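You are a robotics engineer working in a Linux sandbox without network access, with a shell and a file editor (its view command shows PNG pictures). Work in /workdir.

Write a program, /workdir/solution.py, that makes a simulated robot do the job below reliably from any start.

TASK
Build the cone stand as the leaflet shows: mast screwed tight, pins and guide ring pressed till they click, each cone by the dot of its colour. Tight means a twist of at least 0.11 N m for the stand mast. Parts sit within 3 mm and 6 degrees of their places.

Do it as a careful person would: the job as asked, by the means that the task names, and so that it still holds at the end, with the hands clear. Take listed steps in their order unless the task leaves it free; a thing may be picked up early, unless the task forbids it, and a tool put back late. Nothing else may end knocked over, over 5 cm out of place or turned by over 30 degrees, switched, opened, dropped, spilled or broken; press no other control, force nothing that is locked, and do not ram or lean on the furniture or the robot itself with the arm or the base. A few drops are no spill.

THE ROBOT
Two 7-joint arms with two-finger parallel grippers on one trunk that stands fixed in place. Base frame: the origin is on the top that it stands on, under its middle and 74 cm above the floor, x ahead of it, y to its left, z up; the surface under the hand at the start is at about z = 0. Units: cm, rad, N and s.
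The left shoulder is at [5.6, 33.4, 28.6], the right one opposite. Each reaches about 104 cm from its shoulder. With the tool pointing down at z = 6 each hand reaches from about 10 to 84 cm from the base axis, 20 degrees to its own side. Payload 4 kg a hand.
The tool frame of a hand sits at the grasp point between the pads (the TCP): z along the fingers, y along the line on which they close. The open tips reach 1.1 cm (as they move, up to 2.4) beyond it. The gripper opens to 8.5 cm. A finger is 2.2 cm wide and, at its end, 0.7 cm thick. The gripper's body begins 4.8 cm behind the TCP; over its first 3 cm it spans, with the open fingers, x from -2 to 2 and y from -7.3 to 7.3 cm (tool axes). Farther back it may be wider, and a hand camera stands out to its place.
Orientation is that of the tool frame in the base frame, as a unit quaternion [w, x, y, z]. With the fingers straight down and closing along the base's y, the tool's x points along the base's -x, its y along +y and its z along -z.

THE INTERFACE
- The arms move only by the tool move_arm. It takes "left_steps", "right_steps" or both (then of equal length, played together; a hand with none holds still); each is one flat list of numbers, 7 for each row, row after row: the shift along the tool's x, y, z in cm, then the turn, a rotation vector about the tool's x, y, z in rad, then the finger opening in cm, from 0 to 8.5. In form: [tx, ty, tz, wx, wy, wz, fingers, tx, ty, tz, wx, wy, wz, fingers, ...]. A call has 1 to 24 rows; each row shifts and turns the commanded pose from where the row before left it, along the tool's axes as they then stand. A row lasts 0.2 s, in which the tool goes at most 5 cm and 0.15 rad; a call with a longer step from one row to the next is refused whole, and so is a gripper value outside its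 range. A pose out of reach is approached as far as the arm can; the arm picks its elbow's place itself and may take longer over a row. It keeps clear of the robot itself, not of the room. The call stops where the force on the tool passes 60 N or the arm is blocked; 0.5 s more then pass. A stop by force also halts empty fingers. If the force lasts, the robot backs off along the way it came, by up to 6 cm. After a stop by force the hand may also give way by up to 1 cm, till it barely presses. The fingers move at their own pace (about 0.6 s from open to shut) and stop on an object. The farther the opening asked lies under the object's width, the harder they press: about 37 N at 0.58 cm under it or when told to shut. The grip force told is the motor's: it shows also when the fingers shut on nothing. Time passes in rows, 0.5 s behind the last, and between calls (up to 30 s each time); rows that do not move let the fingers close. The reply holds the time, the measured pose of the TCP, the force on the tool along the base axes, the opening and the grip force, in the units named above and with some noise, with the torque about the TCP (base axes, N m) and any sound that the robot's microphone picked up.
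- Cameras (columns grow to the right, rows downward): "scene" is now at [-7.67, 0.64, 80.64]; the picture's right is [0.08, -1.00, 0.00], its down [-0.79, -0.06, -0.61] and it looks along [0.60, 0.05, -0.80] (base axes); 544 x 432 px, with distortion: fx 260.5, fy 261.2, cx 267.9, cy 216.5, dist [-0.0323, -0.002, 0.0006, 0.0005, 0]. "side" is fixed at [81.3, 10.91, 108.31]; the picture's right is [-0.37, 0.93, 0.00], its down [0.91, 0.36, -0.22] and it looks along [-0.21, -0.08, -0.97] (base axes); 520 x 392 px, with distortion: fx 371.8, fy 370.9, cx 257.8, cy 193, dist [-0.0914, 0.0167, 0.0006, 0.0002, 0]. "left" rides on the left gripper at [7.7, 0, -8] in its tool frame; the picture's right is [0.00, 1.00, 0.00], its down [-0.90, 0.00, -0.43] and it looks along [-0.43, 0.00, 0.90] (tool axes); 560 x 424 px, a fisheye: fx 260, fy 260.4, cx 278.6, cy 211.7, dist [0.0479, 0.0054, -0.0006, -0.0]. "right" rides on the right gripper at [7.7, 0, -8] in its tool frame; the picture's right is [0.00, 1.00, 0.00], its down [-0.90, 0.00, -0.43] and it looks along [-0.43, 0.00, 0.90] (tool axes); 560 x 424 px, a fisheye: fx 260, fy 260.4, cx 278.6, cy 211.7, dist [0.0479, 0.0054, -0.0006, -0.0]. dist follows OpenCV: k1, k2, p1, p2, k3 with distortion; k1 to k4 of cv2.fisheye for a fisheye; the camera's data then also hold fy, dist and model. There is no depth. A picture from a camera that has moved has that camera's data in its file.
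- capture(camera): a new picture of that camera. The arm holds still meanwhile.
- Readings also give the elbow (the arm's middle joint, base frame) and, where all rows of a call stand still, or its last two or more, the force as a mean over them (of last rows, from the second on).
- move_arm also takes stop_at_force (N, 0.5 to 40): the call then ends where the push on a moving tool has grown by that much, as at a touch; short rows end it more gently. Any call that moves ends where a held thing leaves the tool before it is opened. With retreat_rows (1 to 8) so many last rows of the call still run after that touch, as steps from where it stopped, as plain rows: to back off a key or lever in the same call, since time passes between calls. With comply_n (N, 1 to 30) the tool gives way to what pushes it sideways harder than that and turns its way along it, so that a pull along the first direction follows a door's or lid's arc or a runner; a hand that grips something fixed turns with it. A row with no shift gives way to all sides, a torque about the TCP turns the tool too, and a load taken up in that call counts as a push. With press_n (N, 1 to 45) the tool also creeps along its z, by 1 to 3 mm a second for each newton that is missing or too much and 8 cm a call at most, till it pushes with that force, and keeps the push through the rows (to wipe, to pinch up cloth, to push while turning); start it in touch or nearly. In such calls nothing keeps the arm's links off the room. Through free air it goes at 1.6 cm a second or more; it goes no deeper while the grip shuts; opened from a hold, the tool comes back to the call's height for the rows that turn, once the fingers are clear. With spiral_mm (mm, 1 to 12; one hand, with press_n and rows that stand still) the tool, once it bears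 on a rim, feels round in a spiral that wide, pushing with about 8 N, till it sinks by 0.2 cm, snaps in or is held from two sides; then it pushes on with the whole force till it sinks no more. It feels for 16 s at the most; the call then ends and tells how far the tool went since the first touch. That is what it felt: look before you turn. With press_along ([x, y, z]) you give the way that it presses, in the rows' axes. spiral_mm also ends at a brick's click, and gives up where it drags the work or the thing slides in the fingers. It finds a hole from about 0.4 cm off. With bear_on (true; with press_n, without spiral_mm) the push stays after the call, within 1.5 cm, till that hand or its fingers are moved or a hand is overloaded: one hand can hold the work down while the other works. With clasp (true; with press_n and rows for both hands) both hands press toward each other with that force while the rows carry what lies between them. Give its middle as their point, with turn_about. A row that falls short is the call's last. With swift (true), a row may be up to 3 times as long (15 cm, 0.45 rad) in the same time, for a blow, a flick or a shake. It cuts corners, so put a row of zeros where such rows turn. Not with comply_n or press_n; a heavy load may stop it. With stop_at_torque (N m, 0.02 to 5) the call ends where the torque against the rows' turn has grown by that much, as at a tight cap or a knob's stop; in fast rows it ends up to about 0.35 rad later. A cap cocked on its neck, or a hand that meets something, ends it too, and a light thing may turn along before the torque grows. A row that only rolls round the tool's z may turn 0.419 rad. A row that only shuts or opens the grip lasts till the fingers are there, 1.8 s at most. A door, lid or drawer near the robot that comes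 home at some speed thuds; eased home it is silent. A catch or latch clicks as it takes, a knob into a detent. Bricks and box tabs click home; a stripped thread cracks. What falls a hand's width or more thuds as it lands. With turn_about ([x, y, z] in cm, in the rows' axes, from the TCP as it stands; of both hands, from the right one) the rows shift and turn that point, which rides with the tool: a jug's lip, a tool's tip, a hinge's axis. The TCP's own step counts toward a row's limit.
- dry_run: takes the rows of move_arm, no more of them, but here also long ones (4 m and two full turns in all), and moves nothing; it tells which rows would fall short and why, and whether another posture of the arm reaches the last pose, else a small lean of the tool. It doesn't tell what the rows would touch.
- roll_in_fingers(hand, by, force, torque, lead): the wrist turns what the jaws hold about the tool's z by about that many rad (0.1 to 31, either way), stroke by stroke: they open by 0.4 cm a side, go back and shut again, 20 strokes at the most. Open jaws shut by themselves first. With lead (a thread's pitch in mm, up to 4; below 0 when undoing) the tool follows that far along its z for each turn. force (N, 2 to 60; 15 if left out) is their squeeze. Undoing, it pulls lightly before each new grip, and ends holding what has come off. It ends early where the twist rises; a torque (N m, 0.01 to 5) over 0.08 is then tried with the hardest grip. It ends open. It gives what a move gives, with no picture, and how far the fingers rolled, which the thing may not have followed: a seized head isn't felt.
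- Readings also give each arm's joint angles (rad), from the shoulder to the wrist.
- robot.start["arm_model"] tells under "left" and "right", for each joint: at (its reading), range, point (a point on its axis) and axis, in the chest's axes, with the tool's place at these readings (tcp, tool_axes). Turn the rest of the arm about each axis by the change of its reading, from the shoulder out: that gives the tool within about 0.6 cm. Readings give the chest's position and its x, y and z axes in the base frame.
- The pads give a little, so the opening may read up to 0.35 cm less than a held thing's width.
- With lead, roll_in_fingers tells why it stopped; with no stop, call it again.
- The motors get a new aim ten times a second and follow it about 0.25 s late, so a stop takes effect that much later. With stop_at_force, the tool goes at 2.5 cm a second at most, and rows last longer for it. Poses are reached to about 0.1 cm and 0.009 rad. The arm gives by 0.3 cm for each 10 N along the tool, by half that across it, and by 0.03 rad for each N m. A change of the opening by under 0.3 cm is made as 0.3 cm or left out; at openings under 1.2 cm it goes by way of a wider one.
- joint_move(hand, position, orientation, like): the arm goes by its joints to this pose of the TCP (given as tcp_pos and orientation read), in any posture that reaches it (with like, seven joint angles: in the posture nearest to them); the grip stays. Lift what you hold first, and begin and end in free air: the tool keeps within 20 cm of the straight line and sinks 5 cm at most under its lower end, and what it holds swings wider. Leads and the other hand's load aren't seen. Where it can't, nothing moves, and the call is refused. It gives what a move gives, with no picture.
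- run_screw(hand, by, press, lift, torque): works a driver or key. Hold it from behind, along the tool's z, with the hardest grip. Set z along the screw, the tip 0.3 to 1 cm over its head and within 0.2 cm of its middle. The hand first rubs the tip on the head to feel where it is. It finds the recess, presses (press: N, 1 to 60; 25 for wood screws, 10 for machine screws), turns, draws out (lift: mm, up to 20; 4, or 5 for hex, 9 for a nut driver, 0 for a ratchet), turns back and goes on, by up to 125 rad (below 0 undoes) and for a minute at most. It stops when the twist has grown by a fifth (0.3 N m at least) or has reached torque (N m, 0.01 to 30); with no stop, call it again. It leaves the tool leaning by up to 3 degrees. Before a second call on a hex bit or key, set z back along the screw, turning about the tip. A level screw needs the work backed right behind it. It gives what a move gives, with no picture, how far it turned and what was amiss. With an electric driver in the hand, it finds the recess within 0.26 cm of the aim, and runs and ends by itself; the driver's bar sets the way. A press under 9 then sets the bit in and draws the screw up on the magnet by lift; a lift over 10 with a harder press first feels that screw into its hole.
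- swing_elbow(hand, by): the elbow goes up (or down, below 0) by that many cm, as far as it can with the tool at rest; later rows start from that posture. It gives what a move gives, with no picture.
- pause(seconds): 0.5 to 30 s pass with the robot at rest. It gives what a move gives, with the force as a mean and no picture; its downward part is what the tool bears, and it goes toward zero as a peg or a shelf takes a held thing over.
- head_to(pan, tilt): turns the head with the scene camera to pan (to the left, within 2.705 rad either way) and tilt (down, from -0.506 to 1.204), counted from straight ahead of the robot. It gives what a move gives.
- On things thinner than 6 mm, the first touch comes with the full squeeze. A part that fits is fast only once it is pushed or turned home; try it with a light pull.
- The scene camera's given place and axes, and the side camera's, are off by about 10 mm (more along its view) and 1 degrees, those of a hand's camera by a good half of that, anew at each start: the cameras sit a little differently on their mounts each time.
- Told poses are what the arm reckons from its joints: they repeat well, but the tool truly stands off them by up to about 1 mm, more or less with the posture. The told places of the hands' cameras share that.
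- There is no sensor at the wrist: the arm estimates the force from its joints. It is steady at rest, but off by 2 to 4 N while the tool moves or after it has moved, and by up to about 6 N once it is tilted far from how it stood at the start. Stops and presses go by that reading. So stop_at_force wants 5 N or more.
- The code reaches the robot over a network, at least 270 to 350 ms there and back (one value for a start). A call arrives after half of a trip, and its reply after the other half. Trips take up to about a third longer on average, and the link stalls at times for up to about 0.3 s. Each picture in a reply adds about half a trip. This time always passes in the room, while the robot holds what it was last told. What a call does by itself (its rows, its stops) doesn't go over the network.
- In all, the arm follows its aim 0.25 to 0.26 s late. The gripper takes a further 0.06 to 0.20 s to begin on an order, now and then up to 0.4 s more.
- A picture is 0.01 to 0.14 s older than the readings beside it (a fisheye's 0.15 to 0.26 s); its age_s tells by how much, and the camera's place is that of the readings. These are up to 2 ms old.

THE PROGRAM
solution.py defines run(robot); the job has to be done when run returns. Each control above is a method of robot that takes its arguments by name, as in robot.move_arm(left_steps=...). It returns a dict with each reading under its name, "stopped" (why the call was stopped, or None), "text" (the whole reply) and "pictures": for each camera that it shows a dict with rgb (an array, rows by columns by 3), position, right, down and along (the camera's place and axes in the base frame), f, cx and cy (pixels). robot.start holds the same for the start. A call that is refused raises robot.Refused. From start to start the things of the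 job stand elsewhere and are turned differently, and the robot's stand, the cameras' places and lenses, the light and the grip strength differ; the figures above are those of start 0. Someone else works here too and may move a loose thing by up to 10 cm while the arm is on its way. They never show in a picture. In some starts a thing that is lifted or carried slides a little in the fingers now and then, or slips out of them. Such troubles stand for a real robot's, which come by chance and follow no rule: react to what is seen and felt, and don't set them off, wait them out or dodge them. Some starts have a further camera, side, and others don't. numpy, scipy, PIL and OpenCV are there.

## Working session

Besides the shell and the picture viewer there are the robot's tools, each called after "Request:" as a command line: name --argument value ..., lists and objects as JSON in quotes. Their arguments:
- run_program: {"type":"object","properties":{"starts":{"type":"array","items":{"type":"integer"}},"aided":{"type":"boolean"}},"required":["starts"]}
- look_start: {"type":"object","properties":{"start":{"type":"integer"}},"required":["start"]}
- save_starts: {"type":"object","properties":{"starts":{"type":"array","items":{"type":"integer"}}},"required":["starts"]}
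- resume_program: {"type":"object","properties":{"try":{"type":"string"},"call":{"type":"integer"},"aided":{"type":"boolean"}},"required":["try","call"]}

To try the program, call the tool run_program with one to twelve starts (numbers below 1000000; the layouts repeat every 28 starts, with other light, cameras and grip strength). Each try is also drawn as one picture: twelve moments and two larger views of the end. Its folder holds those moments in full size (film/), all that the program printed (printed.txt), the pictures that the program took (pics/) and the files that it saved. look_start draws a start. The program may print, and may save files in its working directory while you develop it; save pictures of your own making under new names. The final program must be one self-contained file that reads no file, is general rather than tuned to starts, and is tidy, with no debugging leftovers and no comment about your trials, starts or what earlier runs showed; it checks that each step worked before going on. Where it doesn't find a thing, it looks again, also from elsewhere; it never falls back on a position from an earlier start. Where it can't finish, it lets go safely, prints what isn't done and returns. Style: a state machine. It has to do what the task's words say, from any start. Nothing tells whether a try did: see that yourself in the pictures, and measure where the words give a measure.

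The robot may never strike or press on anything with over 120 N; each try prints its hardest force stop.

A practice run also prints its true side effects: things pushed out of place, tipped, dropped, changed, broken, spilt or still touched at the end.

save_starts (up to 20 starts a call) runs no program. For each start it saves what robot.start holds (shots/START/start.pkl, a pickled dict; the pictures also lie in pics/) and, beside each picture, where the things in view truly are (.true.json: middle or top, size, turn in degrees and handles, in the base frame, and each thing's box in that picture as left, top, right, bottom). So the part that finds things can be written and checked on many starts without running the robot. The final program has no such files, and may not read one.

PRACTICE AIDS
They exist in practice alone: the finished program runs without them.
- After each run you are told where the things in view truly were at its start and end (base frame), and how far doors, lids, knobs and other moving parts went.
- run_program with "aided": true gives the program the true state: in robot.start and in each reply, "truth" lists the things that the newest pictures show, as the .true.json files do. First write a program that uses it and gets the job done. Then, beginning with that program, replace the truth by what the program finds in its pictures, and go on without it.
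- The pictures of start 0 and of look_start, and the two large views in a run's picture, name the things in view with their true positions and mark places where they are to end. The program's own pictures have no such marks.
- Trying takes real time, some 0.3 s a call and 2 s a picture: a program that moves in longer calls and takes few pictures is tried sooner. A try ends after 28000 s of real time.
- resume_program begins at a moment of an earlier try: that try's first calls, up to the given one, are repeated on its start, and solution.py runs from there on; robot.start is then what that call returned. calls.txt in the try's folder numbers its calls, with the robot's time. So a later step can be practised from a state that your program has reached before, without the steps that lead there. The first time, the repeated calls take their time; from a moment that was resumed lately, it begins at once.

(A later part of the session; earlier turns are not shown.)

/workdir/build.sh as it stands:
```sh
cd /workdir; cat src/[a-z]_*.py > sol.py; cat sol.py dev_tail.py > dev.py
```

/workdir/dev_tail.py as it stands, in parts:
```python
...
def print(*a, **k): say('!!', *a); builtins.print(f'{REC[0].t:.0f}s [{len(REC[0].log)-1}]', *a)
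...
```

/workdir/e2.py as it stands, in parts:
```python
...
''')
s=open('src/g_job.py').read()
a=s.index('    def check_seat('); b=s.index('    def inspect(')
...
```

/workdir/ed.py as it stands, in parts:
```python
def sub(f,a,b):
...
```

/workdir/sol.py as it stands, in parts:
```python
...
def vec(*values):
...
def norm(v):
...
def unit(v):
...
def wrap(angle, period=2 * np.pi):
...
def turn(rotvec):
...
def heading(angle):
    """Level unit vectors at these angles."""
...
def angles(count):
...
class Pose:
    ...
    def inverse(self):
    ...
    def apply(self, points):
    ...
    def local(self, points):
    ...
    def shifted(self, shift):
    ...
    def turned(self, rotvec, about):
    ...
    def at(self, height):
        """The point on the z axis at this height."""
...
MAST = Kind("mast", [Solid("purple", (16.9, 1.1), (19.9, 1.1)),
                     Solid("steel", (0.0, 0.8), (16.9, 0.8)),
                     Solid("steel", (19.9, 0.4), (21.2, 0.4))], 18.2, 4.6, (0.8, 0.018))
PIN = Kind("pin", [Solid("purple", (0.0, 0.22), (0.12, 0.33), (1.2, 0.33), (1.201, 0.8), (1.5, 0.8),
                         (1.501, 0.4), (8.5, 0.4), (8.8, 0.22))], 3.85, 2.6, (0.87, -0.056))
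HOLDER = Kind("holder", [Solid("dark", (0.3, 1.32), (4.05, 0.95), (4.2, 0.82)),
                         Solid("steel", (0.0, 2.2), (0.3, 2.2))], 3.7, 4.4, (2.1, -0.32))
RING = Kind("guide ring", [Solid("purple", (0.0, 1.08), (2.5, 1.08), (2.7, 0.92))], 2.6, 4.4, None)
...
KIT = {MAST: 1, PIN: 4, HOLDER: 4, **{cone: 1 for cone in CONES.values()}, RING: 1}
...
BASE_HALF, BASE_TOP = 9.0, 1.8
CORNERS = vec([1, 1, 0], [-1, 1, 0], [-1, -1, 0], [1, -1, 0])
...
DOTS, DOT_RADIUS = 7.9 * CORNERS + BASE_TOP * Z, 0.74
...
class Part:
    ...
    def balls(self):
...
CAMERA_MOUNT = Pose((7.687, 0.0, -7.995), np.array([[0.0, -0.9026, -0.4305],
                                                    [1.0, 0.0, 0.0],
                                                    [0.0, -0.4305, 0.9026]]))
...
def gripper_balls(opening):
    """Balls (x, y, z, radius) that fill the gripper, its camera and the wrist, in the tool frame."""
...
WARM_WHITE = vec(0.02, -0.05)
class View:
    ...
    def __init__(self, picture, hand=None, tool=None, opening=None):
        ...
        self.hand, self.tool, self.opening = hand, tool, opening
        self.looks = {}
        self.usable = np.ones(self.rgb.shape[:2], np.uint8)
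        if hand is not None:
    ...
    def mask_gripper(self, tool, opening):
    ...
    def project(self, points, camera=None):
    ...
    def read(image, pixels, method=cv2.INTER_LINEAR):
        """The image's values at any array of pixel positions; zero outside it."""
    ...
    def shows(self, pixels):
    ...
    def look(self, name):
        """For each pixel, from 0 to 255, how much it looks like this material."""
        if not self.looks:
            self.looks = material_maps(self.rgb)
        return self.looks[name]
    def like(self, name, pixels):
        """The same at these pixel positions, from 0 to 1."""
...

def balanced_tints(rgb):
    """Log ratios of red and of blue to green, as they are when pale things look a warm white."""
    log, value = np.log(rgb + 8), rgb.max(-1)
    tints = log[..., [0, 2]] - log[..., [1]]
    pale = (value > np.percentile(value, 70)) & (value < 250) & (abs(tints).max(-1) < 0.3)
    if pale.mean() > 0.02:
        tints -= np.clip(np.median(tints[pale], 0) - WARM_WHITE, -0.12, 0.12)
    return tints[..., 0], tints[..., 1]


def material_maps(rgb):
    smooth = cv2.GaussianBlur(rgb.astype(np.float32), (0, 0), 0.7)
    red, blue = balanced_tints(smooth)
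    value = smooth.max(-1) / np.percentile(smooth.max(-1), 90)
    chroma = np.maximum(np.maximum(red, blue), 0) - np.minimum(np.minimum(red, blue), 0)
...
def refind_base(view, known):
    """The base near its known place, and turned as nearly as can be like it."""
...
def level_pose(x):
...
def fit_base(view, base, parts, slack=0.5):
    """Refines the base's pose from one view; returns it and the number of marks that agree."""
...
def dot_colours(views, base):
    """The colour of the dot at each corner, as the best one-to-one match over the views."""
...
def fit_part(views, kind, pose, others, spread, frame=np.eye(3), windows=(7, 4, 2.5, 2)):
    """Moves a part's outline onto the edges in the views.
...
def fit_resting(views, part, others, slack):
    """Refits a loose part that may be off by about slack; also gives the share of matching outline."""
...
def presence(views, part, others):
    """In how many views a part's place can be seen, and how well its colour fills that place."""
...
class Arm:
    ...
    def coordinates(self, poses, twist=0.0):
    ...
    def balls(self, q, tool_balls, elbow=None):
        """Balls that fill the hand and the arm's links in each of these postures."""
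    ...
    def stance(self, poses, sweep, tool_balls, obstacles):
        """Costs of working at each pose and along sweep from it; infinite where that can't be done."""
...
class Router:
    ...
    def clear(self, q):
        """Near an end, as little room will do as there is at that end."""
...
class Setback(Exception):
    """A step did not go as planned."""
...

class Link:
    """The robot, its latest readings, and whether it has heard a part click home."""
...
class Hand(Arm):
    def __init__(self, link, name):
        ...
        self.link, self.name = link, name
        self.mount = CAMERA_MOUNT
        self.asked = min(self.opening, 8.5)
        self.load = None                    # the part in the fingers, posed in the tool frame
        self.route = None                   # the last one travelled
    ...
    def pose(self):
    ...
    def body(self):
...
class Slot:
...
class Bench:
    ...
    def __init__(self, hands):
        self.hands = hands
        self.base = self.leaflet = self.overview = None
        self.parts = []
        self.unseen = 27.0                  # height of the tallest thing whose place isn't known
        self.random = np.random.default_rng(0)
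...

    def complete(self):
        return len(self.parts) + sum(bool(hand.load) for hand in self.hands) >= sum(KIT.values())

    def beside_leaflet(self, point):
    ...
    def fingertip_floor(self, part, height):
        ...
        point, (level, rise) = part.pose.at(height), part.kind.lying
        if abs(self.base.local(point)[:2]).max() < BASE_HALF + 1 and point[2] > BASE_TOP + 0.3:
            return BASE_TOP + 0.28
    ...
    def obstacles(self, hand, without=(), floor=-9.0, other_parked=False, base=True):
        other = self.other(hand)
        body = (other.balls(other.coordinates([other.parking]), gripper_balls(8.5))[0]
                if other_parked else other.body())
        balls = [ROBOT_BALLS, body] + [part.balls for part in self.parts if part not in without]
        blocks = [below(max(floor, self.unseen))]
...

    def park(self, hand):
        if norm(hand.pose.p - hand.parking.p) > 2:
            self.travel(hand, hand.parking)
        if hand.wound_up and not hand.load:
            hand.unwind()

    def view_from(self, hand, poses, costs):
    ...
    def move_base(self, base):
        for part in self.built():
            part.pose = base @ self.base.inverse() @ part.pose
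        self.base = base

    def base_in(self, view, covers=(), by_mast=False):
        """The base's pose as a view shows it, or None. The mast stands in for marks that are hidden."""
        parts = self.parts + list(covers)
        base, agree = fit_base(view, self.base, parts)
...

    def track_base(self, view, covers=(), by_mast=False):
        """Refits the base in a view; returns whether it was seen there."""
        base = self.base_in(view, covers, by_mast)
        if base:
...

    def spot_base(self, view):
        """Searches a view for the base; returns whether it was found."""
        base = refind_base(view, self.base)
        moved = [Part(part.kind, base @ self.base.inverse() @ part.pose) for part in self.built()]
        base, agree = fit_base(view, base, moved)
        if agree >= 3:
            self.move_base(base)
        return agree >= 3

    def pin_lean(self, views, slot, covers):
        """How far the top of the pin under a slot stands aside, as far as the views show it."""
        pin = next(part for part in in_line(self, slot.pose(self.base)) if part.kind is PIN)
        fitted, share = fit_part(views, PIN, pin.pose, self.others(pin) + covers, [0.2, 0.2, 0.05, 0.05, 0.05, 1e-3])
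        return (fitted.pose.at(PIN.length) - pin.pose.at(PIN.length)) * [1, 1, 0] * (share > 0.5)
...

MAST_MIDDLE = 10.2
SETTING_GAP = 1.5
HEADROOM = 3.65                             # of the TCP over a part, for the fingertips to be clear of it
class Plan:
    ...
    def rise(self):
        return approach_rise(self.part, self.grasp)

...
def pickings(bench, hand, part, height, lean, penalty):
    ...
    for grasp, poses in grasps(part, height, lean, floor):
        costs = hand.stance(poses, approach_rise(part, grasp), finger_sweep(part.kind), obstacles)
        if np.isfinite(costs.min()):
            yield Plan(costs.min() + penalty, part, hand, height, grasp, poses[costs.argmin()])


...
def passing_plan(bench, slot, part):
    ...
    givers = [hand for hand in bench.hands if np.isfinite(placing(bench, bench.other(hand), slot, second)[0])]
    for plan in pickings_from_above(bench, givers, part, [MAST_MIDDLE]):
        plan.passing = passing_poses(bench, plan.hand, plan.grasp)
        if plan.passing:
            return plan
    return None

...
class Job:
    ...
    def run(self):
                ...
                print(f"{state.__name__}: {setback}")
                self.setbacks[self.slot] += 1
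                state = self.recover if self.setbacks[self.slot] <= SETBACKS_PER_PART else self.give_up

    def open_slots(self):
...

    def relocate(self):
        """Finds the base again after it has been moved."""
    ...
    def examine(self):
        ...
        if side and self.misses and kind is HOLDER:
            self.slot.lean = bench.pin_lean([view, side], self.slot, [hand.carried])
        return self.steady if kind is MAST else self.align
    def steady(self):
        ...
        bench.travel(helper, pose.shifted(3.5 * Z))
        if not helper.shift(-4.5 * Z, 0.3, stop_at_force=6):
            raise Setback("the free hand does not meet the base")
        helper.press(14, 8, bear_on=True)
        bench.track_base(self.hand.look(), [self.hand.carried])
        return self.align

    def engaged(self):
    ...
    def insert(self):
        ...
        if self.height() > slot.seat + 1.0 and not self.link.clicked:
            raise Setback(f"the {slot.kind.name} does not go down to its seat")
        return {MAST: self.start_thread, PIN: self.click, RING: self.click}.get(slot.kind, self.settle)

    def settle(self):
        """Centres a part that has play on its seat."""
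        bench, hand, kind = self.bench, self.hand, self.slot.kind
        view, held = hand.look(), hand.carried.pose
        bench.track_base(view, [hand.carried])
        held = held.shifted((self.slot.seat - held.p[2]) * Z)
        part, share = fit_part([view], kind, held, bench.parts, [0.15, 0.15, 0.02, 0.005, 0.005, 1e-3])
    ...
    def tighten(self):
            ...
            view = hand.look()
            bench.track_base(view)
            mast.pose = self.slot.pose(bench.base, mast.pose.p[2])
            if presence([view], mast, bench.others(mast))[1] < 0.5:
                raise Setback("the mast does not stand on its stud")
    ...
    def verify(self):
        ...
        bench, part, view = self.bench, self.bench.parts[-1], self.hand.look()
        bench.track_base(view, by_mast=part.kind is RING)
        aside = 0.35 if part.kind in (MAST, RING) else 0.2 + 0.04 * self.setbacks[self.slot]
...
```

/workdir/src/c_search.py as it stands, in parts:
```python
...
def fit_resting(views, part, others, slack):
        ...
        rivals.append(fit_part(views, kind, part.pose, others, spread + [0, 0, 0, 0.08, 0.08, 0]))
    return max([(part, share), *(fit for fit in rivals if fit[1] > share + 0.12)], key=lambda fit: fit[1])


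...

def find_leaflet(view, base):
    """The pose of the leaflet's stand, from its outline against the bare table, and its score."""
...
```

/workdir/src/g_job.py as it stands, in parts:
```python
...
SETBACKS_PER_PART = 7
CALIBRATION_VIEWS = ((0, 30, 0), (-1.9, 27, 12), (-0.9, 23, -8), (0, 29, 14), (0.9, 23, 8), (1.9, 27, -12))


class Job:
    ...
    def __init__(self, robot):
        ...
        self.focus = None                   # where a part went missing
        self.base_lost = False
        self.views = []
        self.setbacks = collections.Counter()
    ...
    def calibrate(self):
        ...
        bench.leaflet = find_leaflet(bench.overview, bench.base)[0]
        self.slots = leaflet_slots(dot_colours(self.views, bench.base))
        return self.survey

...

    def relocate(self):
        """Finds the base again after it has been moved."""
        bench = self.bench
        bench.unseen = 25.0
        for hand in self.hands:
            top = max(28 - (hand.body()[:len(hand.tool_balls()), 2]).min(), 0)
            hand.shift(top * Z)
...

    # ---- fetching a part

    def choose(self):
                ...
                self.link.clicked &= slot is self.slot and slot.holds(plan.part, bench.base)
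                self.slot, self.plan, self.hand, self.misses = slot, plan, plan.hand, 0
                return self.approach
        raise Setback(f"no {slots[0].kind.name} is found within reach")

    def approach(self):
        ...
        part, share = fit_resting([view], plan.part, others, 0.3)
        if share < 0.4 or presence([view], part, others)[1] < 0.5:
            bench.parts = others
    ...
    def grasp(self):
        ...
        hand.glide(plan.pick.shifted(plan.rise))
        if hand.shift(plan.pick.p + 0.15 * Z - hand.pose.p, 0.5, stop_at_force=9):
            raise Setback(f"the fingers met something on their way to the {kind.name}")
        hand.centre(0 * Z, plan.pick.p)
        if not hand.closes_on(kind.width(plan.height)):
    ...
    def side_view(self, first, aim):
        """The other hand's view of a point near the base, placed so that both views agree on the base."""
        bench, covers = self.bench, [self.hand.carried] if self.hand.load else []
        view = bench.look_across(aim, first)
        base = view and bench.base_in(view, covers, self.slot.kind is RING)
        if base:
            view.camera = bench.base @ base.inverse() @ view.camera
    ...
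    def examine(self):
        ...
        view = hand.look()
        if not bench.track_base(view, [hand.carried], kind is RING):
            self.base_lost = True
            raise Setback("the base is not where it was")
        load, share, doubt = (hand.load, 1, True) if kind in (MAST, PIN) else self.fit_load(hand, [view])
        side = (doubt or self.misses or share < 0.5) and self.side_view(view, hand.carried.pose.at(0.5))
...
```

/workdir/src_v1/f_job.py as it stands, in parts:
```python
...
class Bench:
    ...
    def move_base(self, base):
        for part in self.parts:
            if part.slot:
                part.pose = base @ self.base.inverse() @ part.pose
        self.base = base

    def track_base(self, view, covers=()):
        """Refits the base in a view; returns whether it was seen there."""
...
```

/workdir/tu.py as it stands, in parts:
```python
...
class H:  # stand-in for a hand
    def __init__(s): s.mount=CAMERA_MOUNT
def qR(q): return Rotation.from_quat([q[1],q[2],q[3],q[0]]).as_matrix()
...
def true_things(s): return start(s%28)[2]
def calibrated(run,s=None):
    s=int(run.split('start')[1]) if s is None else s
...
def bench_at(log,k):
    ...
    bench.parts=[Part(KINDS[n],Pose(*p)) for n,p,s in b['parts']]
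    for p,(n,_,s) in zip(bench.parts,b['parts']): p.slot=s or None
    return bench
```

```bash
cd /workdir; export OMP_NUM_THREADS=1 OPENBLAS_NUM_THREADS=1; cp -r src src_v5; cat ed.py; cat > e1.py <<'E'
from ed import sub
sub('b','''        self.looks = {}
        self.usable =''','''        casts = [] if hand is None else hand.casts
        casts.append(colour_cast(self.rgb))
        self.cast, self.looks = np.median(casts, 0), {}
        self.usable =''')
sub('b','material_maps(self.rgb)','material_maps(self.rgb, self.cast)')
sub('b','''def balanced_tints(rgb):
    """Log ratios of red and of blue to green, as they are when pale things look a warm white."""
    log, value = np.log(rgb + 8), rgb.max(-1)
    tints = log[..., [0, 2]] - log[..., [1]]
    pale = (value > np.percentile(value, 70)) & (value < 250) & (abs(tints).max(-1) < 0.3)
    if pale.mean() > 0.02:
        tints -= np.clip(np.median(tints[pale], 0) - WARM_WHITE, -0.12, 0.12)
    return tints[..., 0], tints[..., 1]


def material_maps(rgb):
    smooth = cv2.GaussianBlur(rgb.astype(np.float32), (0, 0), 0.7)
    red, blue = balanced_tints(smooth)
''','''def tints_of(rgb):
    """Log ratios of red and of blue to green."""
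    log = np.log(rgb + 8.0)
    return log[..., [0, 2]] - log[..., [1]]


def colour_cast(rgb):
    """How far the tints of a picture's pale things are from a warm white."""
    small = cv2.resize(rgb, None, fx=0.5, fy=0.5, interpolation=cv2.INTER_AREA)
    tints, value = tints_of(small), small.max(-1)
    pale = (value > np.percentile(value, 70)) & (value < 250) & (abs(tints).max(-1) < 0.3)
    return np.clip(np.median(tints[pale], 0) - WARM_WHITE, -0.12, 0.12) if pale.mean() > 0.02 else np.zeros(2)


def material_maps(rgb, cast):
    smooth = cv2.GaussianBlur(rgb.astype(np.float32), (0, 0), 0.7)
    red, blue = np.moveaxis(tints_of(smooth) - cast, -1, 0)
''')
sub('e','''        self.mount = CAMERA_MOUNT
''','''        self.mount = CAMERA_MOUNT
        self.casts = []                     # the colour casts of its camera's pictures
''')
sub('/workdir/tu.py','def __init__(s): s.mount=CAMERA_MOUNT','def __init__(s): s.mount=CAMERA_MOUNT; s.casts=[]')
E
python e1.py; sh build.sh
cat > t54.py <<'E'
from tu import *
import collections
rng=np.random.default_rng(0); R=collections.defaultdict(list)
for run in sys.argv[1:]:
    log,vs=replay(run)
    for v in vs:
        if v.state!='approach': continue
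        loose=[p for p,(n,_,s) in zip(v.parts,v.bel['parts']) if not s]
        p=min(loose,key=lambda p:norm((p.pose.at(p.kind.grip_height if p.upright or p.kind is not MAST else 10)-v.tool.p)[:2])); o=[q for q in v.parts if q is not p]
        k=p.kind.name.split()[-1]
        q,share=fit_resting([v],p,o,0.3); fill=presence([v],q,o)[1]; R[k,'true'].append((share,fill))
        if share<0.5 or fill<0.6: print(run,v.k,p.kind.name,'%.2f %.2f'%(share,fill))
        for d in(1.0,2.0,4.0):
            w=Part(p.kind,p.pose.shifted(d*heading(rng.uniform(0,7))))
            q,share=fit_resting([v],w,o,0.3); fill=presence([v],q,o)[1]
            if norm(q.centre-p.centre)>0.5: R[k,'false'].append((share,fill))
pickle.dump(dict(R),open('t54.pkl','wb'))
for k,a in sorted(R.items()):
    a=np.array(a); pc=[0,2,10,50] if k[1]=='true' else [50,90,98,100]
    print(k,len(a),'share',np.percentile(a[:,0],pc).round(2),'fill',np.percentile(a[:,1],pc).round(2),'sum',np.percentile(a[:,0]+0.5*a[:,1],pc).round(2),'pass old',np.mean((a[:,0]>=0.4)&(a[:,1]>=0.5)).round(3))
E
time python t54.py $(ls runs | grep -E '^02[03]')
```

```text
def sub(f,a,b):
    f='src/'+[x for x in __import__('os').listdir('src') if x.startswith(f+'_')][0] if len(f)==1 else f
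    s=open(f).read(); assert s.count(a)==1,(f,a,s.count(a)); open(f,'w').write(s.replace(a,b))
023_start116 214 mast 0.10 0.00
('cone', 'false') 179 share [0.14 0.27 0.35 0.51] fill [0.58 0.97 1.   1.  ] sum [0.41 0.73 0.84 1.01] pass old 0.011
('cone', 'true') 60 share [0.62 0.63 0.66 0.72] fill [0.91 0.97 1.   1.  ] sum [1.12 1.13 1.16 1.21] pass old 1.0
('holder', 'false') 229 share [0.19 0.3  0.39 0.44] fill [0.48 0.95 1.   1.  ] sum [0.42 0.74 0.84 0.88] pass old 0.017
('holder', 'true') 77 share [0.53 0.59 0.66 0.79] fill [0.73 0.82 0.86 0.99] sum [0.89 1.09 1.13 1.28] pass old 1.0
('mast', 'false') 106 share [0.32 0.47 0.51 0.61] fill [0.24 0.62 0.77 0.86] sum [0.42 0.78 0.93 0.96] pass old 0.217
('mast', 'true') 36 share [0.1  0.54 0.75 0.84] fill [0.   0.66 1.   1.  ] sum [0.1  0.89 1.25 1.34] pass old 0.972
('pin', 'false') 227 share [0.14 0.44 0.62 0.82] fill [0.   0.58 0.94 0.97] sum [0.15 0.78 1.01 1.08] pass old 0.088
('pin', 'true') 82 share [0.58 0.75 0.85 0.92] fill [0.79 0.89 0.92 0.98] sum [1.01 1.25 1.33 1.41] pass old 1.0
('ring', 'false') 37 share [0.2  0.42 0.61 0.67] fill [0.   0.56 0.93 0.94] sum [0.25 0.54 1.07 1.14] pass old 0.081
('ring', 'true') 17 share [0.78 0.79 0.82 0.88] fill [0.97 0.97 0.99 1.  ] sum [1.28 1.29 1.31 1.38] pass old 1.0
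real	1m43.385s
user	1m42.002s
sys	0m1.049s
```

```bash
cd /workdir; export OMP_NUM_THREADS=1 OPENBLAS_NUM_THREADS=1; cat > t55.py <<'E'
from tu import *
import collections
rng=np.random.default_rng(0); S=collections.defaultdict(list)
for run in sys.argv[1:]:
    log,vs=replay(run)
    for v in vs:
        if v.state not in('examine','inspect','relocate'): continue
        own=v.hand.name==v.bel['hand']; k=v.bel['slot'][0].split()[-1]
        h=v.bel['hands'][v.bel['hand']]; cov=[Part(KINDS[h['load'][0]],Pose(*h['tool'])@Pose(*h['load'][1]))] if h['load'] else []
        if not own and v.state=='examine': v.mask_gripper(Pose(*h['tool']),h['opening'])
        b=bench_at(log,v.k); true=b.base; ok=b.base_in(v,cov)
        key=(v.state,'own' if own else 'side',k) if v.state=='examine' else (v.state,)
        if v.state=='relocate' or rng.random()<0.6: S[key].append((bool(ok),np.nan,np.nan,np.nan)); continue
        wrong=Pose(true.p+rng.uniform(2,10)*heading(rng.uniform(0,7)),turn(rng.normal()*0.15*Z)@true.R); b.move_base(wrong)
        fooled=bool(b.base_in(v,cov))
        f=b.spot_base(v); good=f and norm(b.base.p-true.p)<0.4 and abs(wrap(b.base.yaw-true.yaw))<0.05
        S[key].append((bool(ok),fooled,good,f and not good))
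for k,a in sorted(S.items()): print(k,len(a),'tracked, fooled, spotted, wrongly',np.nanmean(np.array(a,float),0).round(2))
E
time python t55.py $(ls runs | grep -E '^02[03]') 2>&1 | grep -v -i warn
```

```text
  for k,a in sorted(S.items()): print(k,len(a),'tracked, fooled, spotted, wrongly',np.nanmean(np.array(a,float),0).round(2))
('examine', 'own', 'cone') 56 tracked, fooled, spotted, wrongly [1. 0. 0. 0.]
('examine', 'own', 'holder') 67 tracked, fooled, spotted, wrongly [0.97 0.   0.11 0.  ]
('examine', 'own', 'mast') 24 tracked, fooled, spotted, wrongly [0.88 0.   0.75 0.25]
('examine', 'own', 'pin') 92 tracked, fooled, spotted, wrongly [0.84 0.   0.11 0.  ]
('examine', 'own', 'ring') 14 tracked, fooled, spotted, wrongly [1. 0. 0. 0.]
('examine', 'side', 'cone') 23 tracked, fooled, spotted, wrongly [1.   0.09 0.36 0.  ]
('examine', 'side', 'holder') 10 tracked, fooled, spotted, wrongly [1.   0.   0.25 0.  ]
('examine', 'side', 'mast') 21 tracked, fooled, spotted, wrongly [1. 0. 1. 0.]
('examine', 'side', 'pin') 77 tracked, fooled, spotted, wrongly [1.   0.   0.9  0.03]
('examine', 'side', 'ring') 1 tracked, fooled, spotted, wrongly [ 1. nan nan nan]
('inspect',) 56 tracked, fooled, spotted, wrongly [0.89 0.   0.   0.04]
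('relocate',) 17 tracked, fooled, spotted, wrongly [0.82  nan  nan  nan]
real	1m32.336s
user	1m31.206s
sys	0m0.928s
```

```bash
cd /workdir; export OMP_NUM_THREADS=1 OPENBLAS_NUM_THREADS=1; cat > e1.py <<'E'
from ed import sub
s=open('src/c_search.py').read()
i=s.index('def find_leaflet')
s=s[:i]+'''def best_place(score, xs, ys, yaws):
    """The best level pose on a grid, refined, and its score. score rates many places at one turn."""
    def ranked(xs, ys, yaws):
        places = np.stack(np.meshgrid(xs, ys, 0), -1).reshape(-1, 1, 3)
        scores = np.array([score(places, turn(yaw * Z)) for yaw in yaws])
        return sorted(zip(scores.max(1), *places[scores.argmax(1), 0, :2].T, yaws), reverse=True)

    steps = np.outer([1.33 * (xs[1] - xs[0]), 1.33 * (ys[1] - ys[0]), 0.67 * (yaws[1] - yaws[0])],
                     np.linspace(-1, 1, 11))
    best, *place = max(ranked(*(vec(*rough[1:])[:, None] + steps))[0] for rough in ranked(xs, ys, yaws)[:10])
    return level_pose(place), best


def find_leaflet(view, base):
    """The pose of the leaflet's stand, from its outline against the bare table, and its score."""
    sheet = vec(*[(x, -9.65 + 14.85 * t, 26.5 * t) for x in (-19.5, -10, 0, 10, 19.5) for t in (0.04, 0.5, 0.96)],
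                *[(x, y, 0) for x in (-19.5, 0, 19.5) for y in (0, 8.2)])
    beside = vec(*[(x, -9.65 + 14.85 * t, 26.5 * t) for x in (-23, 23) for t in (0, 0.5, 1)],
                 *[(x, y, 0) for x in (-23, 23) for y in (0, 9)],
                 *[(x, y, 0) for x in (-20, -10, 0, 10, 20) for y in (-11.5, 11.5)])

    def score(places, R):
        inner, outer = view.project(places + sheet @ R.T), view.project(places + beside @ R.T)
        return ((view.shows(inner) - view.like("table", inner)).mean(1) ** 3
                * view.like("table", outer).mean(1) * (norm(places[:, 0] - base.p) > 20))

    return best_place(score, np.arange(4, 70, 1.5), np.arange(-55, 55, 1.5), angles(60))


def find_stand(views, base, colours, built):
    """The base's pose near its last one, from the colours of its dots and of the parts that it carries."""
    marks = [(colour, dot + 0.45 * CORNERS) for colour, dot in zip(colours, DOTS)]
    marks += [(solid.look, base.local(part.pose.apply(solid.inside[::9])))
              for part in built if part.kind not in (PIN, HOLDER) for solid in part.kind.solids[:1]]
    masked = [(view, view.usable) for view in views]

    def score(places, R):
        return sum(evidence(masked, look, places + points @ R.T) for look, points in marks)

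    steps = np.arange(-12, 12.1, 0.8)
    return best_place(score, base.p[0] + steps, base.p[1] + steps, base.yaw + np.arange(-0.8, 0.81, 0.08))[0]
'''
open('src/c_search.py','w').write(s)
sub('c','''    return max([(part, share), *(fit for fit in rivals if fit[1] > share + 0.12)], key=lambda fit: fit[1])
''','''    best = max([(part, share), *(fit for fit in rivals if fit[1] > share + 0.12)], key=lambda fit: fit[1])
    if kind is PIN and len(views) > 1 and not part.upright:
        reverse = best[0].pose.turned(np.pi * unit(np.cross(Z, best[0].pose.axis)), best[0].centre)
        best = max(best, fit_part(views, kind, reverse, others, spread), key=lambda fit: fit[1])
    return best
''')
sub('f','''        self.base = self.leaflet = self.overview = None
        self.parts = []
''','''        self.base = self.colours = self.leaflet = self.overview = None
        self.parts = []
        self.blocked = []                   # grasps on the way to which the fingers met something
''')
sub('f','''        body = (other.balls(other.coordinates([other.parking]), gripper_balls(8.5))[0]
                if other_parked else other.body())
''','''        body = (other.balls(other.coordinates([other.parking]), gripper_balls(8.5))[0]
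                if other_parked and not other.load else other.body())
''')
sub('f','''    def park(self, hand):
        if norm(hand.pose.p - hand.parking.p) > 2:
            self.travel(hand, hand.parking)
        if hand.wound_up and not hand.load:
''','''    def park(self, hand):
        """Takes a hand out of the way, unless it holds a part: that one stays over the table."""
        if norm(hand.pose.p - hand.parking.p) > 2 and not hand.load:
            self.travel(hand, hand.parking)
        if hand.wound_up and not hand.load:
''')
sub('f','''    def spot_base(self, view):
        """Searches a view for the base; returns whether it was found."""
        base = refind_base(view, self.base)
        moved = [Part(part.kind, base @ self.base.inverse() @ part.pose) for part in self.built()]
        base, agree = fit_base(view, base, moved)
        if agree >= 3:
            self.move_base(base)
        return agree >= 3
''','''    def spot_base(self, views, covers):
        """Searches the views for the base; returns whether two of them show it."""
        before = self.base
        self.move_base(find_stand(views, self.base, self.colours, self.built()))
        found = sum(self.track_base(view, covers) for view in views) > 1
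        if not found:
            self.move_base(before)
        return found
''')
sub('f','''        costs = hand.stance(poses, approach_rise(part, grasp), finger_sweep(part.kind), obstacles)
        if np''','''        costs = hand.stance(poses, approach_rise(part, grasp), finger_sweep(part.kind), obstacles)
        for tried in bench.blocked:
            costs[[norm(pose.p - tried.p) < 2 and abs(pose.R[:, 1] @ tried.R[:, 1]) > 0.9 for pose in poses]] = np.inf
        if np''')
sub('f','MAST_MIDDLE = 10.2\n','MAST_MIDDLES = (10.2, 7.6, 12.6)            # where the lying mast may be taken\n')
sub('f','''    for plan in pickings_from_above(bench, givers, part, [MAST_MIDDLE]):
        plan.passing = passing_poses(bench, plan.hand, plan.grasp)
        if plan.passing:
            return plan
''','''    for height in MAST_MIDDLES:
        for plan in pickings_from_above(bench, givers, part, [height]):
            plan.passing = passing_poses(bench, plan.hand, plan.grasp)
            if plan.passing:
                return plan
''')
sub('g','''        self.base_lost = False
''','''        self.base_lost = self.base_sought = False
''')
sub('g','''        self.slots = leaflet_slots(dot_colours(self.views, bench.base))
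''','''        bench.colours = dot_colours(self.views, bench.base)
        self.slots = leaflet_slots(bench.colours)
''')
s=open('src/g_job.py').read(); i=s.index('    def relocate'); j=s.index('    # ---- fetching')
s=s[:i]+'''    def check_base(self, view):
        if not self.bench.track_base(view, self.bench.loads(), self.slot.kind is RING):
            self.base_lost = True
            raise Setback("the base is not where it was")

    def relocate(self):
        """Finds the base again, from above everything that stands on it."""
        bench = self.bench
        bench.unseen = max([BASE_TOP, *(part.top for part in bench.parts if bench.over_base(part.pose.p))])
        for hand in self.hands:
            hand.shift(max(bench.unseen + 4 - hand.body()[:, 2].min(), 0) * Z)
        views = [hand.look() for hand in self.hands if hand.load]
        free = [hand for hand in self.hands if not hand.load]
        for (twist, aside), hand in itertools.product(BASE_VIEWS, free):
            view = bench.look_at(bench.base.p, 42, hand, twist, aside * hand.side)
            views += [view] * bool(view)
            if view and len(views) > 1 and bench.spot_base(views, bench.loads()):
                self.base_lost, self.base_sought, bench.unseen = False, True, -9.0
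                return self.onward() if bench.loads() else self.survey
        raise Setback("the base is not to be seen")

'''+s[j:]
open('src/g_job.py','w').write(s)
sub('g','''(1.9, 27, -12))
''','''(1.9, 27, -12))
BASE_VIEWS = ((0, 0), (-1.5, 12), (1.5, -12), (-0.7, -16), (0.7, 16))
''')
sub('f','''    def complete(self):
        return len(self.parts) + sum(bool(hand.load) for hand in self.hands) >= sum(KIT.values())
''','''    def loads(self):
        return [hand.carried for hand in self.hands if hand.load]

    def complete(self):
        return len(self.parts + self.loads()) >= sum(KIT.values())

    def over_base(self, point):
        return abs(self.base.local(point)[:2]).max() < BASE_HALF + 1
''')
sub('f','if abs(self.base.local(point)[:2]).max() < BASE_HALF + 1 and point[2]','if self.over_base(point) and point[2]')
sub('g','''                self.slot, self.plan, self.hand, self.misses = slot, plan, plan.hand, 0
                return self.approach
''','''                self.slot, self.plan, self.hand = slot, plan, plan.hand
                self.misses, self.base_sought = 0, False
                return self.approach
        bench.blocked.clear()
''')
sub('g','if share < 0.4 or presence([view], part, others)[1] < 0.5:','if share < (0.4 if self.setbacks[self.slot] else 0.55) or presence([view], part, others)[1] < 0.45:')
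sub('g','''stop_at_force=9):
            raise Setback(f"the fingers met something''','''stop_at_force=9):
            bench.blocked.append(plan.pick)
            raise Setback(f"the fingers met something''')
sub('g','''        bench, covers = self.bench, [self.hand.carried] if self.hand.load else []
        view = bench.look_across(aim, first)
        base = view and bench.base_in(view, covers, self.slot.kind is RING)
''','''        bench = self.bench
        view = bench.look_across(aim, first)
        base = view and bench.base_in(view, bench.loads(), self.slot.kind is RING)
''')
sub('g','''        if not bench.track_base(view, [hand.carried], kind is RING):
            self.base_lost = True
            raise Setback("the base is not where it was")
''','''        if not (bench.track_base(view, [hand.carried], kind is RING) or self.base_sought):
            raise BaseLost
''')
E
echo
```

```text
(no output)
```

```bash
cd /workdir; export OMP_NUM_THREADS=1 OPENBLAS_NUM_THREADS=1; python e1.py; cat > e2.py <<'E'
from ed import sub
sub('e','''class Link:''','''class BaseLost(Setback):
    """The base is not where it was last seen."""


class Link:''')
sub('g','''    def check_base(self, view):
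        if not self.bench.track_base(view, self.bench.loads(), self.slot.kind is RING):
            self.base_lost = True
            raise Setback("the base is not where it was")

''','')
sub('g','''                self.setbacks[self.slot] += 1
                state =''','''                self.setbacks[self.slot] += 1
                self.base_lost |= isinstance(setback, BaseLost)
                state =''')
sub('g','''        if not (bench.track_base(view, [hand.carried], kind is RING) or self.base_sought):
            raise BaseLost
''','''        if not bench.track_base(view, kind is RING) and not self.base_sought:
            raise BaseLost("the base is not where it was")
''')
sub('g','bench.base_in(view, bench.loads(), self.slot.kind is RING)','bench.base_in(view, self.slot.kind is RING)')
sub('g','bench.spot_base(views, bench.loads())','bench.spot_base(views)')
sub('g','''        if not helper.shift(-4.5 * Z, 0.3, stop_at_force=6):
            raise Setback("the free hand does not meet the base")
        helper.press(14, 8, bear_on=True)
        bench.track_base(self.hand.look(), [self.hand.carried])
        return self.align
''','''        if not bench.track_base(self.hand.look()) or not helper.shift(-4.5 * Z, 0.3, stop_at_force=6):
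            raise BaseLost("the base is not under the free hand")
        helper.press(14, 8, bear_on=True)
        if not bench.track_base(self.hand.look()):
            raise BaseLost("the base is not where it was")
        return self.align
''')
sub('g','''            raise Setback(f"the {slot.kind.name} does not go down to its seat")
''','''            raise Setback(f"the {slot.kind.name} does not go down to its seat")
        if slot.kind is MAST and self.height() < slot.seat - 0.2:
            self.hand.shift(slot.travel(), 0.5)
            raise BaseLost("the mast does not meet its stud")
''')
sub('g','''        bench.track_base(view, [hand.carried])
        held =''','''        bench.track_base(view)
        held =''')
sub('g','''            bench.track_base(view)
            mast.pose = self.slot.pose(bench.base, mast.pose.p[2])
''','''            if not bench.track_base(view):
                raise BaseLost("the base is not where it was")
''')
sub('g','bench.track_base(view, by_mast=part.kind is RING)','bench.track_base(view, part.kind is RING)')
sub('g','''bench.unseen = max([BASE_TOP, *(part.top for part in bench.parts if bench.over_base(part.pose.p))])''','''bench.unseen = max([BASE_TOP, *(part.top for part in bench.parts if bench.over_base(part.centre))])''')
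sub('f','''        for part in self.built():
            part.pose = base @ self.base.inverse() @ part.pose
        self.base = base

    def base_in(self, view, covers=(), by_mast=False):''','''        for part in self.parts:
            if self.over_base(part.centre):
                part.pose = base @ self.base.inverse() @ part.pose
        self.base = base

    def base_in(self, view, by_mast=False):''')
sub('f','parts = self.parts + list(covers)','parts = self.parts + self.loads()')
sub('f','''    def track_base(self, view, covers=(), by_mast=False):''','''    def track_base(self, view, by_mast=False):''')
sub('f','base = self.base_in(view, covers, by_mast)','base = self.base_in(view, by_mast)')
sub('f','def spot_base(self, views, covers):','def spot_base(self, views):')
sub('f','sum(self.track_base(view, covers) for view in views)','sum(map(self.track_base, views))')
sub('f','''    def pin_lean(self, views, slot, covers):''','''    def pin_lean(self, views, slot):''')
sub('f','''        fitted, share = fit_part(views, PIN, pin.pose, self.others(pin) + covers, [0.2, 0.2, 0.05, 0.05, 0.05, 1e-3])''','''        spread = [0.2, 0.2, 0.05, 0.05, 0.05, 1e-3]
        fitted, share = fit_part(views, PIN, pin.pose, self.others(pin) + self.loads(), spread)''')
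sub('g','bench.pin_lean([view, side], self.slot, [hand.carried])','bench.pin_lean([view, side], self.slot)')
sub('/workdir/tu.py','''    for p,(n,_,s) in zip(bench.parts,b['parts']): p.slot=s or None
''','''    for p,(n,_,s) in zip(bench.parts,b['parts']): p.slot=s or None
    for h in hands:
        l=b['hands'][h.name]['load']; h.load=l and Part(KINDS[l[0]],Pose(*l[1])); h.mount=Pose(*b['hands'][h.name]['mount'])
''')
E
python e2.py; sh build.sh; cat > t56.py <<'E'
from tu import *
import collections
rng=np.random.default_rng(0); S=collections.defaultdict(list)
for run in sys.argv[1:]:
    log,vs=replay(run); cal=[v for v in vs if v.state=='calibrate']
    col=dot_colours(cal,vs[len(cal)].base)
    groups=[('inspect',[v for v in vs if v.state=='inspect'][:2]),('inspect3',[v for v in vs if v.state=='inspect'][1:4]),('cal',cal[1:3])]
    ex=[v for v in vs if v.state=='examine']
    for a,b in zip(ex,ex[1:]):
        if a.hand is not b.hand and b.k-a.k<6 and rng.random()<0.5:
            h=a.bel['hands'][a.hand.name]; b.mask_gripper(a.tool,a.opening); groups.append((a.bel['slot'][0].split()[-1],[a,b]))
    for key,g in groups:
        if len(g)<2: continue
        b=bench_at(log,g[0].k if key!='cal' else vs[len(cal)].k); b.colours=col; true=b.base
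        wrong=Pose(true.p+rng.uniform(2,10)*heading(rng.uniform(0,7)),turn(rng.normal()*0.2*Z)@true.R); b.move_base(wrong)
        t=time.time(); rough=find_stand(g,b.base,col,b.built()); t=time.time()-t
        f=b.spot_base(g); good=f and norm(b.base.p-true.p)<0.4 and abs(wrap(b.base.yaw-true.yaw))<0.05
        S[key].append((good,f and not good,norm(rough.p-true.p)<0.5,t))
        if not good: print(run,key,g[0].k,f,(rough.p-true.p).round(2),np.degrees(wrap(rough.yaw-true.yaw)).round(1),(b.base.p-true.p).round(2))
for k,a in sorted(S.items()): print(k,len(a),'good, wrong, rough ok, time',np.mean(np.array(a,float),0).round(2))
E
time python t56.py $(ls runs | grep -E '^02[03]')
```

```text
020_start100 inspect 572 False [-0.19  0.07  0.  ] -1.0 [ 2.63 -6.33  0.  ]
020_start86 pin 213 False [ -6.26 -11.85   0.  ] -36.5 [-3.11  1.21  0.  ]
020_start86 cone 436 False [ 0.01 -0.11  0.  ] 0.6 [-5.38 -3.1   0.  ]
023_start108 pin 341 False [-0.05  0.06  0.  ] -0.3 [ 1.76 -8.74  0.  ]
023_start116 mast 468 False [ -7.75 -14.14   0.  ] -21.1 [-1.93 -2.78  0.  ]
cal 20 good, wrong, rough ok, time [1.   0.   1.   0.57]
cone 8 good, wrong, rough ok, time [0.88 0.   1.   0.74]
holder 6 good, wrong, rough ok, time [1.   0.   1.   0.73]
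inspect 14 good, wrong, rough ok, time [0.93 0.   1.   1.27]
inspect3 14 good, wrong, rough ok, time [1.   0.   1.   1.91]
mast 7 good, wrong, rough ok, time [0.86 0.   0.86 0.58]
pin 42 good, wrong, rough ok, time [0.95 0.   0.95 0.66]
ring 1 good, wrong, rough ok, time [1.   0.   1.   0.92]
real	3m50.834s
user	3m48.775s
sys	0m1.308s
```

```bash
cd /workdir; export OMP_NUM_THREADS=1 OPENBLAS_NUM_THREADS=1; sh build.sh; sed -n '/def relocate/,/def choose/p;/def steady/,/def engaged/p;/def tighten/,/def let_go/p' src/g_job.py; cat t44.py; cat mock.py | head -80
```

```text
    def relocate(self):
        """Finds the base again, from above everything that stands on it."""
        bench = self.bench
        bench.unseen = max([BASE_TOP, *(part.top for part in bench.parts if bench.over_base(part.centre))])
        for hand in self.hands:
            hand.shift(max(bench.unseen + 4 - hand.body()[:, 2].min(), 0) * Z)
        views = [hand.look() for hand in self.hands if hand.load]
        free = [hand for hand in self.hands if not hand.load]
        for (twist, aside), hand in itertools.product(BASE_VIEWS, free):
            view = bench.look_at(bench.base.p, 42, hand, twist, aside * hand.side)
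            views += [view] * bool(view)
            if view and len(views) > 1 and bench.spot_base(views):
                self.base_lost, self.base_sought, bench.unseen = False, True, -9.0
                return self.onward() if bench.loads() else self.survey
        raise Setback("the base is not to be seen")

    # ---- fetching a part

    def choose(self):
    def steady(self):
        """The free hand pins the base down with its fingertips, so that it doesn't turn with the mast."""
        bench, helper = self.bench, self.bench.other(self.hand)
        pose = steadying_pose(bench, helper)
        if pose is None:
            raise Setback("the free hand can't reach the base")
        helper.asked = 0
        bench.travel(helper, pose.shifted(3.5 * Z))
        if not bench.track_base(self.hand.look()) or not helper.shift(-4.5 * Z, 0.3, stop_at_force=6):
            raise BaseLost("the base is not under the free hand")
        helper.press(14, 8, bear_on=True)
        if not bench.track_base(self.hand.look()):
            raise BaseLost("the base is not where it was")
        return self.align

    def engaged(self):
    def tighten(self):
        """Rolls the mast down, with the hand centred on it anew for each turn, until it is tight twice."""
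        bench, hand = self.bench, self.hand
        mast, tight = bench.parts[-1], 0
        for _ in range(12):
            view = hand.look()
            if not bench.track_base(view):
                raise BaseLost("the base is not where it was")
            if presence([view], mast, bench.others(mast))[1] < 0.5:
                raise Setback("the mast does not stand on its stud")
            grasp = mast.pose.at(grasp_pose(MAST, MAST.grip_height, 0.0).p[2])
            hand.glide(Pose(grasp, turn(swing(hand.pose.axis, -Z)) @ hand.pose.R))
            hand.centre(0 * Z, grasp)
            reply = self.link.call("roll_in_fingers", hand=hand.name, by=6.5, lead=THREAD_PITCH_MM,
                                   torque=MAST_TORQUE)
            hand.asked, rolled = hand.opening, reply["fingers rolled"]
            mast.pose.p[2] = max(mast.pose.p[2] - rolled * THREAD_PITCH_MM / (20 * np.pi), self.slot.seat)
            tight = tight + 1 if "torque" in str(reply["stopped"]) else 0
            if tight > 1 and rolled < 1.5:
                bench.parts.remove(mast)
                return self.release
        raise Setback("the mast does not get tight")

    def let_go(self, part):
from tu import *
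# replays the searches after drops
for run in sys.argv[1:]:
    log,vs=replay(run)
    ks=[k for k in range(2,len(log)) if log[k][3]['state']=='survey' and log[k-1][3]['state'] not in('survey','calibrate')]
    ks=[k for i,k in enumerate(ks) if i==0 or len(log[k][3]['parts'])!=len(log[ks[i-1]][3]['parts']) or sum(p[2] for p in log[k][3]['parts'])!=sum(p[2] for p in log[ks[i-1]][3]['parts'])]
    for k in ks:
        bench=bench_at(log,k); n=len(bench.parts)
        if n==14: continue
        views=[v for v in vs if v.k>k and v.state=='survey'][:4]; t=time.time()
        old=list(bench.parts); bench.update(views); out=[]
        tr=views[-1].reply['truth']; tr=tr if isinstance(tr,list) else tr['things']
        for p in bench.parts:
            if p not in old:
                T=min([x for x in tr if x['name'].split()[-1]==p.kind.name.split()[-1]],key=lambda x:norm(p.centre-x['centre']))
                out.append(f"{p.kind.name} {p.centre.round(1)} err {norm(p.centre-T['centre']):.2f} tilt {np.degrees(p.pose.tilt):.0f}/{T.get('tilt',0)} dir {np.degrees(bearing(p.pose.axis)):.0f} yaw {T['yaw']} q {confirmed(views,p,bench.others(p))[0]:.2f}")
        print(run,k,n,len(bench.parts),f'{time.time()-t:.0f}s',*out,flush=True)
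"""kinematic mock with vision replaced by the truth: tests planning on the layouts"""
import sys, time, sol as S, numpy as np, tu
from sol import *
FB,FL=find_base,find_leaflet
class Refused(Exception): pass
class Mock:
    offline=True; Refused=Refused
    def __init__(s,d):
        s.start=d; s.state=dict(d); s.pose={h:Pose(d[h+'_tcp_pos'],tu.qR(d[h+'_orientation'])) for h in('left','right')}; s.t=0; s.job=None
        s.tw={h:-Arm(h).side*d[h+'_joint angles'][6] for h in s.pose}; s.rows=0; s.calls=0
    def read(s,**extra):
        r=dict(s.state); r.update(stopped=None,text='',time_s=s.t)
        for h,p in s.pose.items():
            a=Arm(h); r[h+'_tcp_pos']=p.p.copy(); r[h+'_orientation']=np.roll(Rotation.from_matrix(p.R).as_quat(),1)
            r[h+'_joint angles']=[0,0.5]+[0]*4+[-a.side*s.tw[h]]; r[h+'_elbow']=a.elbow(p.at(-WRIST)[None],0.4)[0]
        r.update(extra); return r
    def move_arm(s,**kw):
        s.calls+=1
        for h in s.pose:
            for row in np.reshape(kw.get(h+'_steps',[]),(-1,7)):
                assert norm(row[:3])<=5 and (norm(row[3:6])<=0.15 or (norm(row[3:5])<1e-3 and abs(row[5])<.41)),row
                s.pose[h]=s.pose[h]@Pose(row[:3],turn(row[3:6])); s.t+=0.2; s.rows+=1
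                a=Arm(h); s.tw[h]=a.twist(a.coordinates([s.pose[h]],s.tw[h]))[0]
                j=s.job; hand=[x for x in j.hands if x.name==h][0]
                s.state[h+'_opening']=row[6] if row[6]>0 else (0 if j.hand is not hand and hand.load is None and j.hand.load and j.hand is not j.plan.hand else 1.6 if j.slot.kind is MAST and j.plan.hand is hand else j.slot.kind.grip_width)
        s.t+=0.8
        stop='as was asked' if kw.get('stop_at_force')==6 else None
        return s.read(stopped=stop,heard='snap' if kw.get('press_n',0)>20 else None)
    def dry_run(s,**kw): return {'text':'ok'}
    def head_to(s,**kw): return s.read()
    def pause(s,**kw): return s.read()
    def roll_in_fingers(s,**kw): return s.read(**{'fingers rolled':1,'stopped':'torque'})
    def capture(s,camera): return {'pictures':{camera:s.start['pictures'][camera]}}
_la=Bench.look_across
def LA(self,aim,first):
    v=_la(self,aim,first); print('across',v and (round(float(np.degrees(np.arccos(unit(v.camera.p-aim)@unit(first.camera.p-aim))))),round(float(np.degrees(np.arccos(unit(v.camera.p-aim)[2])))))); return v
def go(n,verbose):
    d,V,th=tu.start(n); T=[t for t in th if 'base' in t['name']][0]
    base=level_pose([*T['centre'][:2],np.radians(T['yaw'])])
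    names={k.name:k for k in KIT}
    parts=[Part(names[p.kind.name],Pose(p.pose.p,p.pose.R)) for p in tu.truth_parts(th)]
    v=V['scene']; b,_=FB(v,50*X,45); v.camera=v.camera.turned(swing(b.p-v.camera.p,base.p-v.camera.p),v.camera.p); leaf=FL(v,b)[0]; leaf=Pose(leaf.p,leaf.R)
    S.find_base=lambda v,*a:(base,1); S.find_leaflet=lambda v,b:(leaf,1); S.fit_base=lambda v,b,p,slack=0:(base,8)
    S.sight_base=lambda v,b:(b,None); S.base_marks=lambda *a:(HOLES,None); S.fit_mount=lambda v,s,b:(CAMERA_MOUNT,b,[0]); S.dot_colours=lambda v,b:('blue','red','yellow','green')
    S.fit_part=lambda views,kind,pose,*a,**k:(Part(kind,pose),1); S.presence=lambda *a:(2,1)
    Bench.look_across=LA
    def update(self,views):
        if not self.parts: self.parts=parts
    Bench.update=update
    def look(self):
        class Vw: 
            hand=self; tool=self.pose; camera=self.pose@CAMERA_MOUNT; opening=self.opening
            def mask_gripper(s,*a): pass
            def remount(s,m): pass
        return Vw()
    Hand.look=look
    m=Mock(d); job=Job(m); m.job=job
    t=time.time(); log=[]
    ch=Job.choose
    def choose(self):
        r=ch(self)
        if r==self.approach: log.append(f"{self.plan.part.kind.name[:2]}{self.hand.name[0].upper()}{np.degrees(np.pi-self.plan.grasp.tilt):.0f}:{self.plan.cost:.1f}")
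        return r
    Job.choose=choose; choose.__name__='choose'
    import io,contextlib
    buf=io.StringIO()
    with contextlib.redirect_stdout(sys.stderr if __import__("os").environ.get("V") else buf): job.run()
    Job.choose=ch
    print(n,len(parts),f'cpu {time.time()-t:.0f} t {m.t:.0f} calls {m.calls}',' '.join(log))
    for l in buf.getvalue().split('\n'):
        if l and 'from its place' not in l and 'built' not in l: print('    ',l)
_tr=Hand.travel
def tr(self,goal,obs):
    t=time.time()
    try: return _tr(self,goal,obs)
    finally:
        if time.time()-t>4:
            ends=np.array([self.here,self.coordinates([goal])[0]])
            sys.stderr.write(f'slow {time.time()-t:.1f} {self.name} {self.load and self.load.kind.name} {ends.round(2).tolist()} {obs.gaps(self.balls(ends,self.tool_balls())).round(1)} {self.strain(ends).round(2)}\n')
Hand.travel=tr
```

```bash
cd /workdir; export OMP_NUM_THREADS=1 OPENBLAS_NUM_THREADS=1; (time python t35.py > t35.out 2>&1 &) ; time python t16.py 28 31 36 37 40 44 45 46 49 51 5 2>&1 | tail -30 | cut -c1-220; sleep 20; tail -12 t35.out | cut -c1-200
```

```text
28 14 15s ho:0.1/-0.2 ho:0.0/-0.2 ma:0.2/-0.1 | worst true 0.73 false []
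31 14 15s pi:0.2/-0.0 gu:0.2/-0.1 | worst true 0.73 false []
36 14 13s  | worst true 0.69 false []
37 14 14s ho:0.1/-0.2 | worst true 0.67 false []
40 14 15s  | worst true 0.62 false [('ma', 0.59, [61.0, 22.0, 2.0])]
44 14 13s ma:0.2/-0.0 | worst true 0.62 false []
45 14 15s ho:0.0/-0.2 ho:0.1/-0.2 | worst true 0.66 false []
46 14 16s ma:0.2/-0.0 | worst true 0.66 false []
49 14 12s  | worst true 0.77 false []
51 14 14s ho:0.2/-0.2 | worst true 0.71 false []
5 14 13s  | worst true 0.61 false []
45: 0.91 0.90 21,20,51 | 5001s: 0.86 0.89 20,18,50 | 17s: 0.79!! 0.82 25,23,49
102: 0.76 1.00 19,1,88 | 46: 0.90 1.00 18,-1,88 | 5002s: 0.94 1.00 17,2,88 | 18s: 0.93 1.00 19,2,88
103: 0.90 0.87 23,-5,86 | 19s: 0.93 0.91 23,-5,85 | 5003s: 0.92 0.95 22,-4,86
104: 0.67 0.99 19,-3,87 | 5004s: 0.84 0.99 18,-4,86 | 20s: 0.87 1.00 19,-4,86
105: 0.93 0.95 22,5,81 | 49: 0.85 0.97 22,5,81 | 21s: 0.92 1.00 22,3,81 | 5005s: 0.63 0.93 23,3,82
106: 0.90 0.99 18,5,95 | 5006s: 0.94 0.96 19,4,96 | 22s: 0.95 0.99 19,5,94
107: 0.92 0.85 24,-19,145 | 51: 0.92 0.90 20,-16,143 | 23s: 0.91 0.85 23,-20,142 | 5007s: 0.92 0.85 22,-18,143
108: 0.93 0.95 22,1,75 | 5008s: 0.81 0.99 22,3,75 | 24s: 0.82 0.96 22,2,75
109: 0.93 0.98 20,6,100 | 5009s: 0.86 0.93 19,5,99 | 25s: 0.96 0.99 21,4,99
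110: 0.93 1.00 18,4,87 | 26s: 0.72 1.00 16,4,86 | 5010s: 0.87 0.99 18,6,86
111: 0.92 0.99 19,-3,93 | 27s: 0.90 0.99 20,-2,93 | 5011s: 0.91 0.98 20,-1,92
1.0374844372272491
real	1m45.969s
user	1m37.745s
sys	0m0.935s

real	2m38.553s
user	2m32.660s
sys	0m0.730s
```

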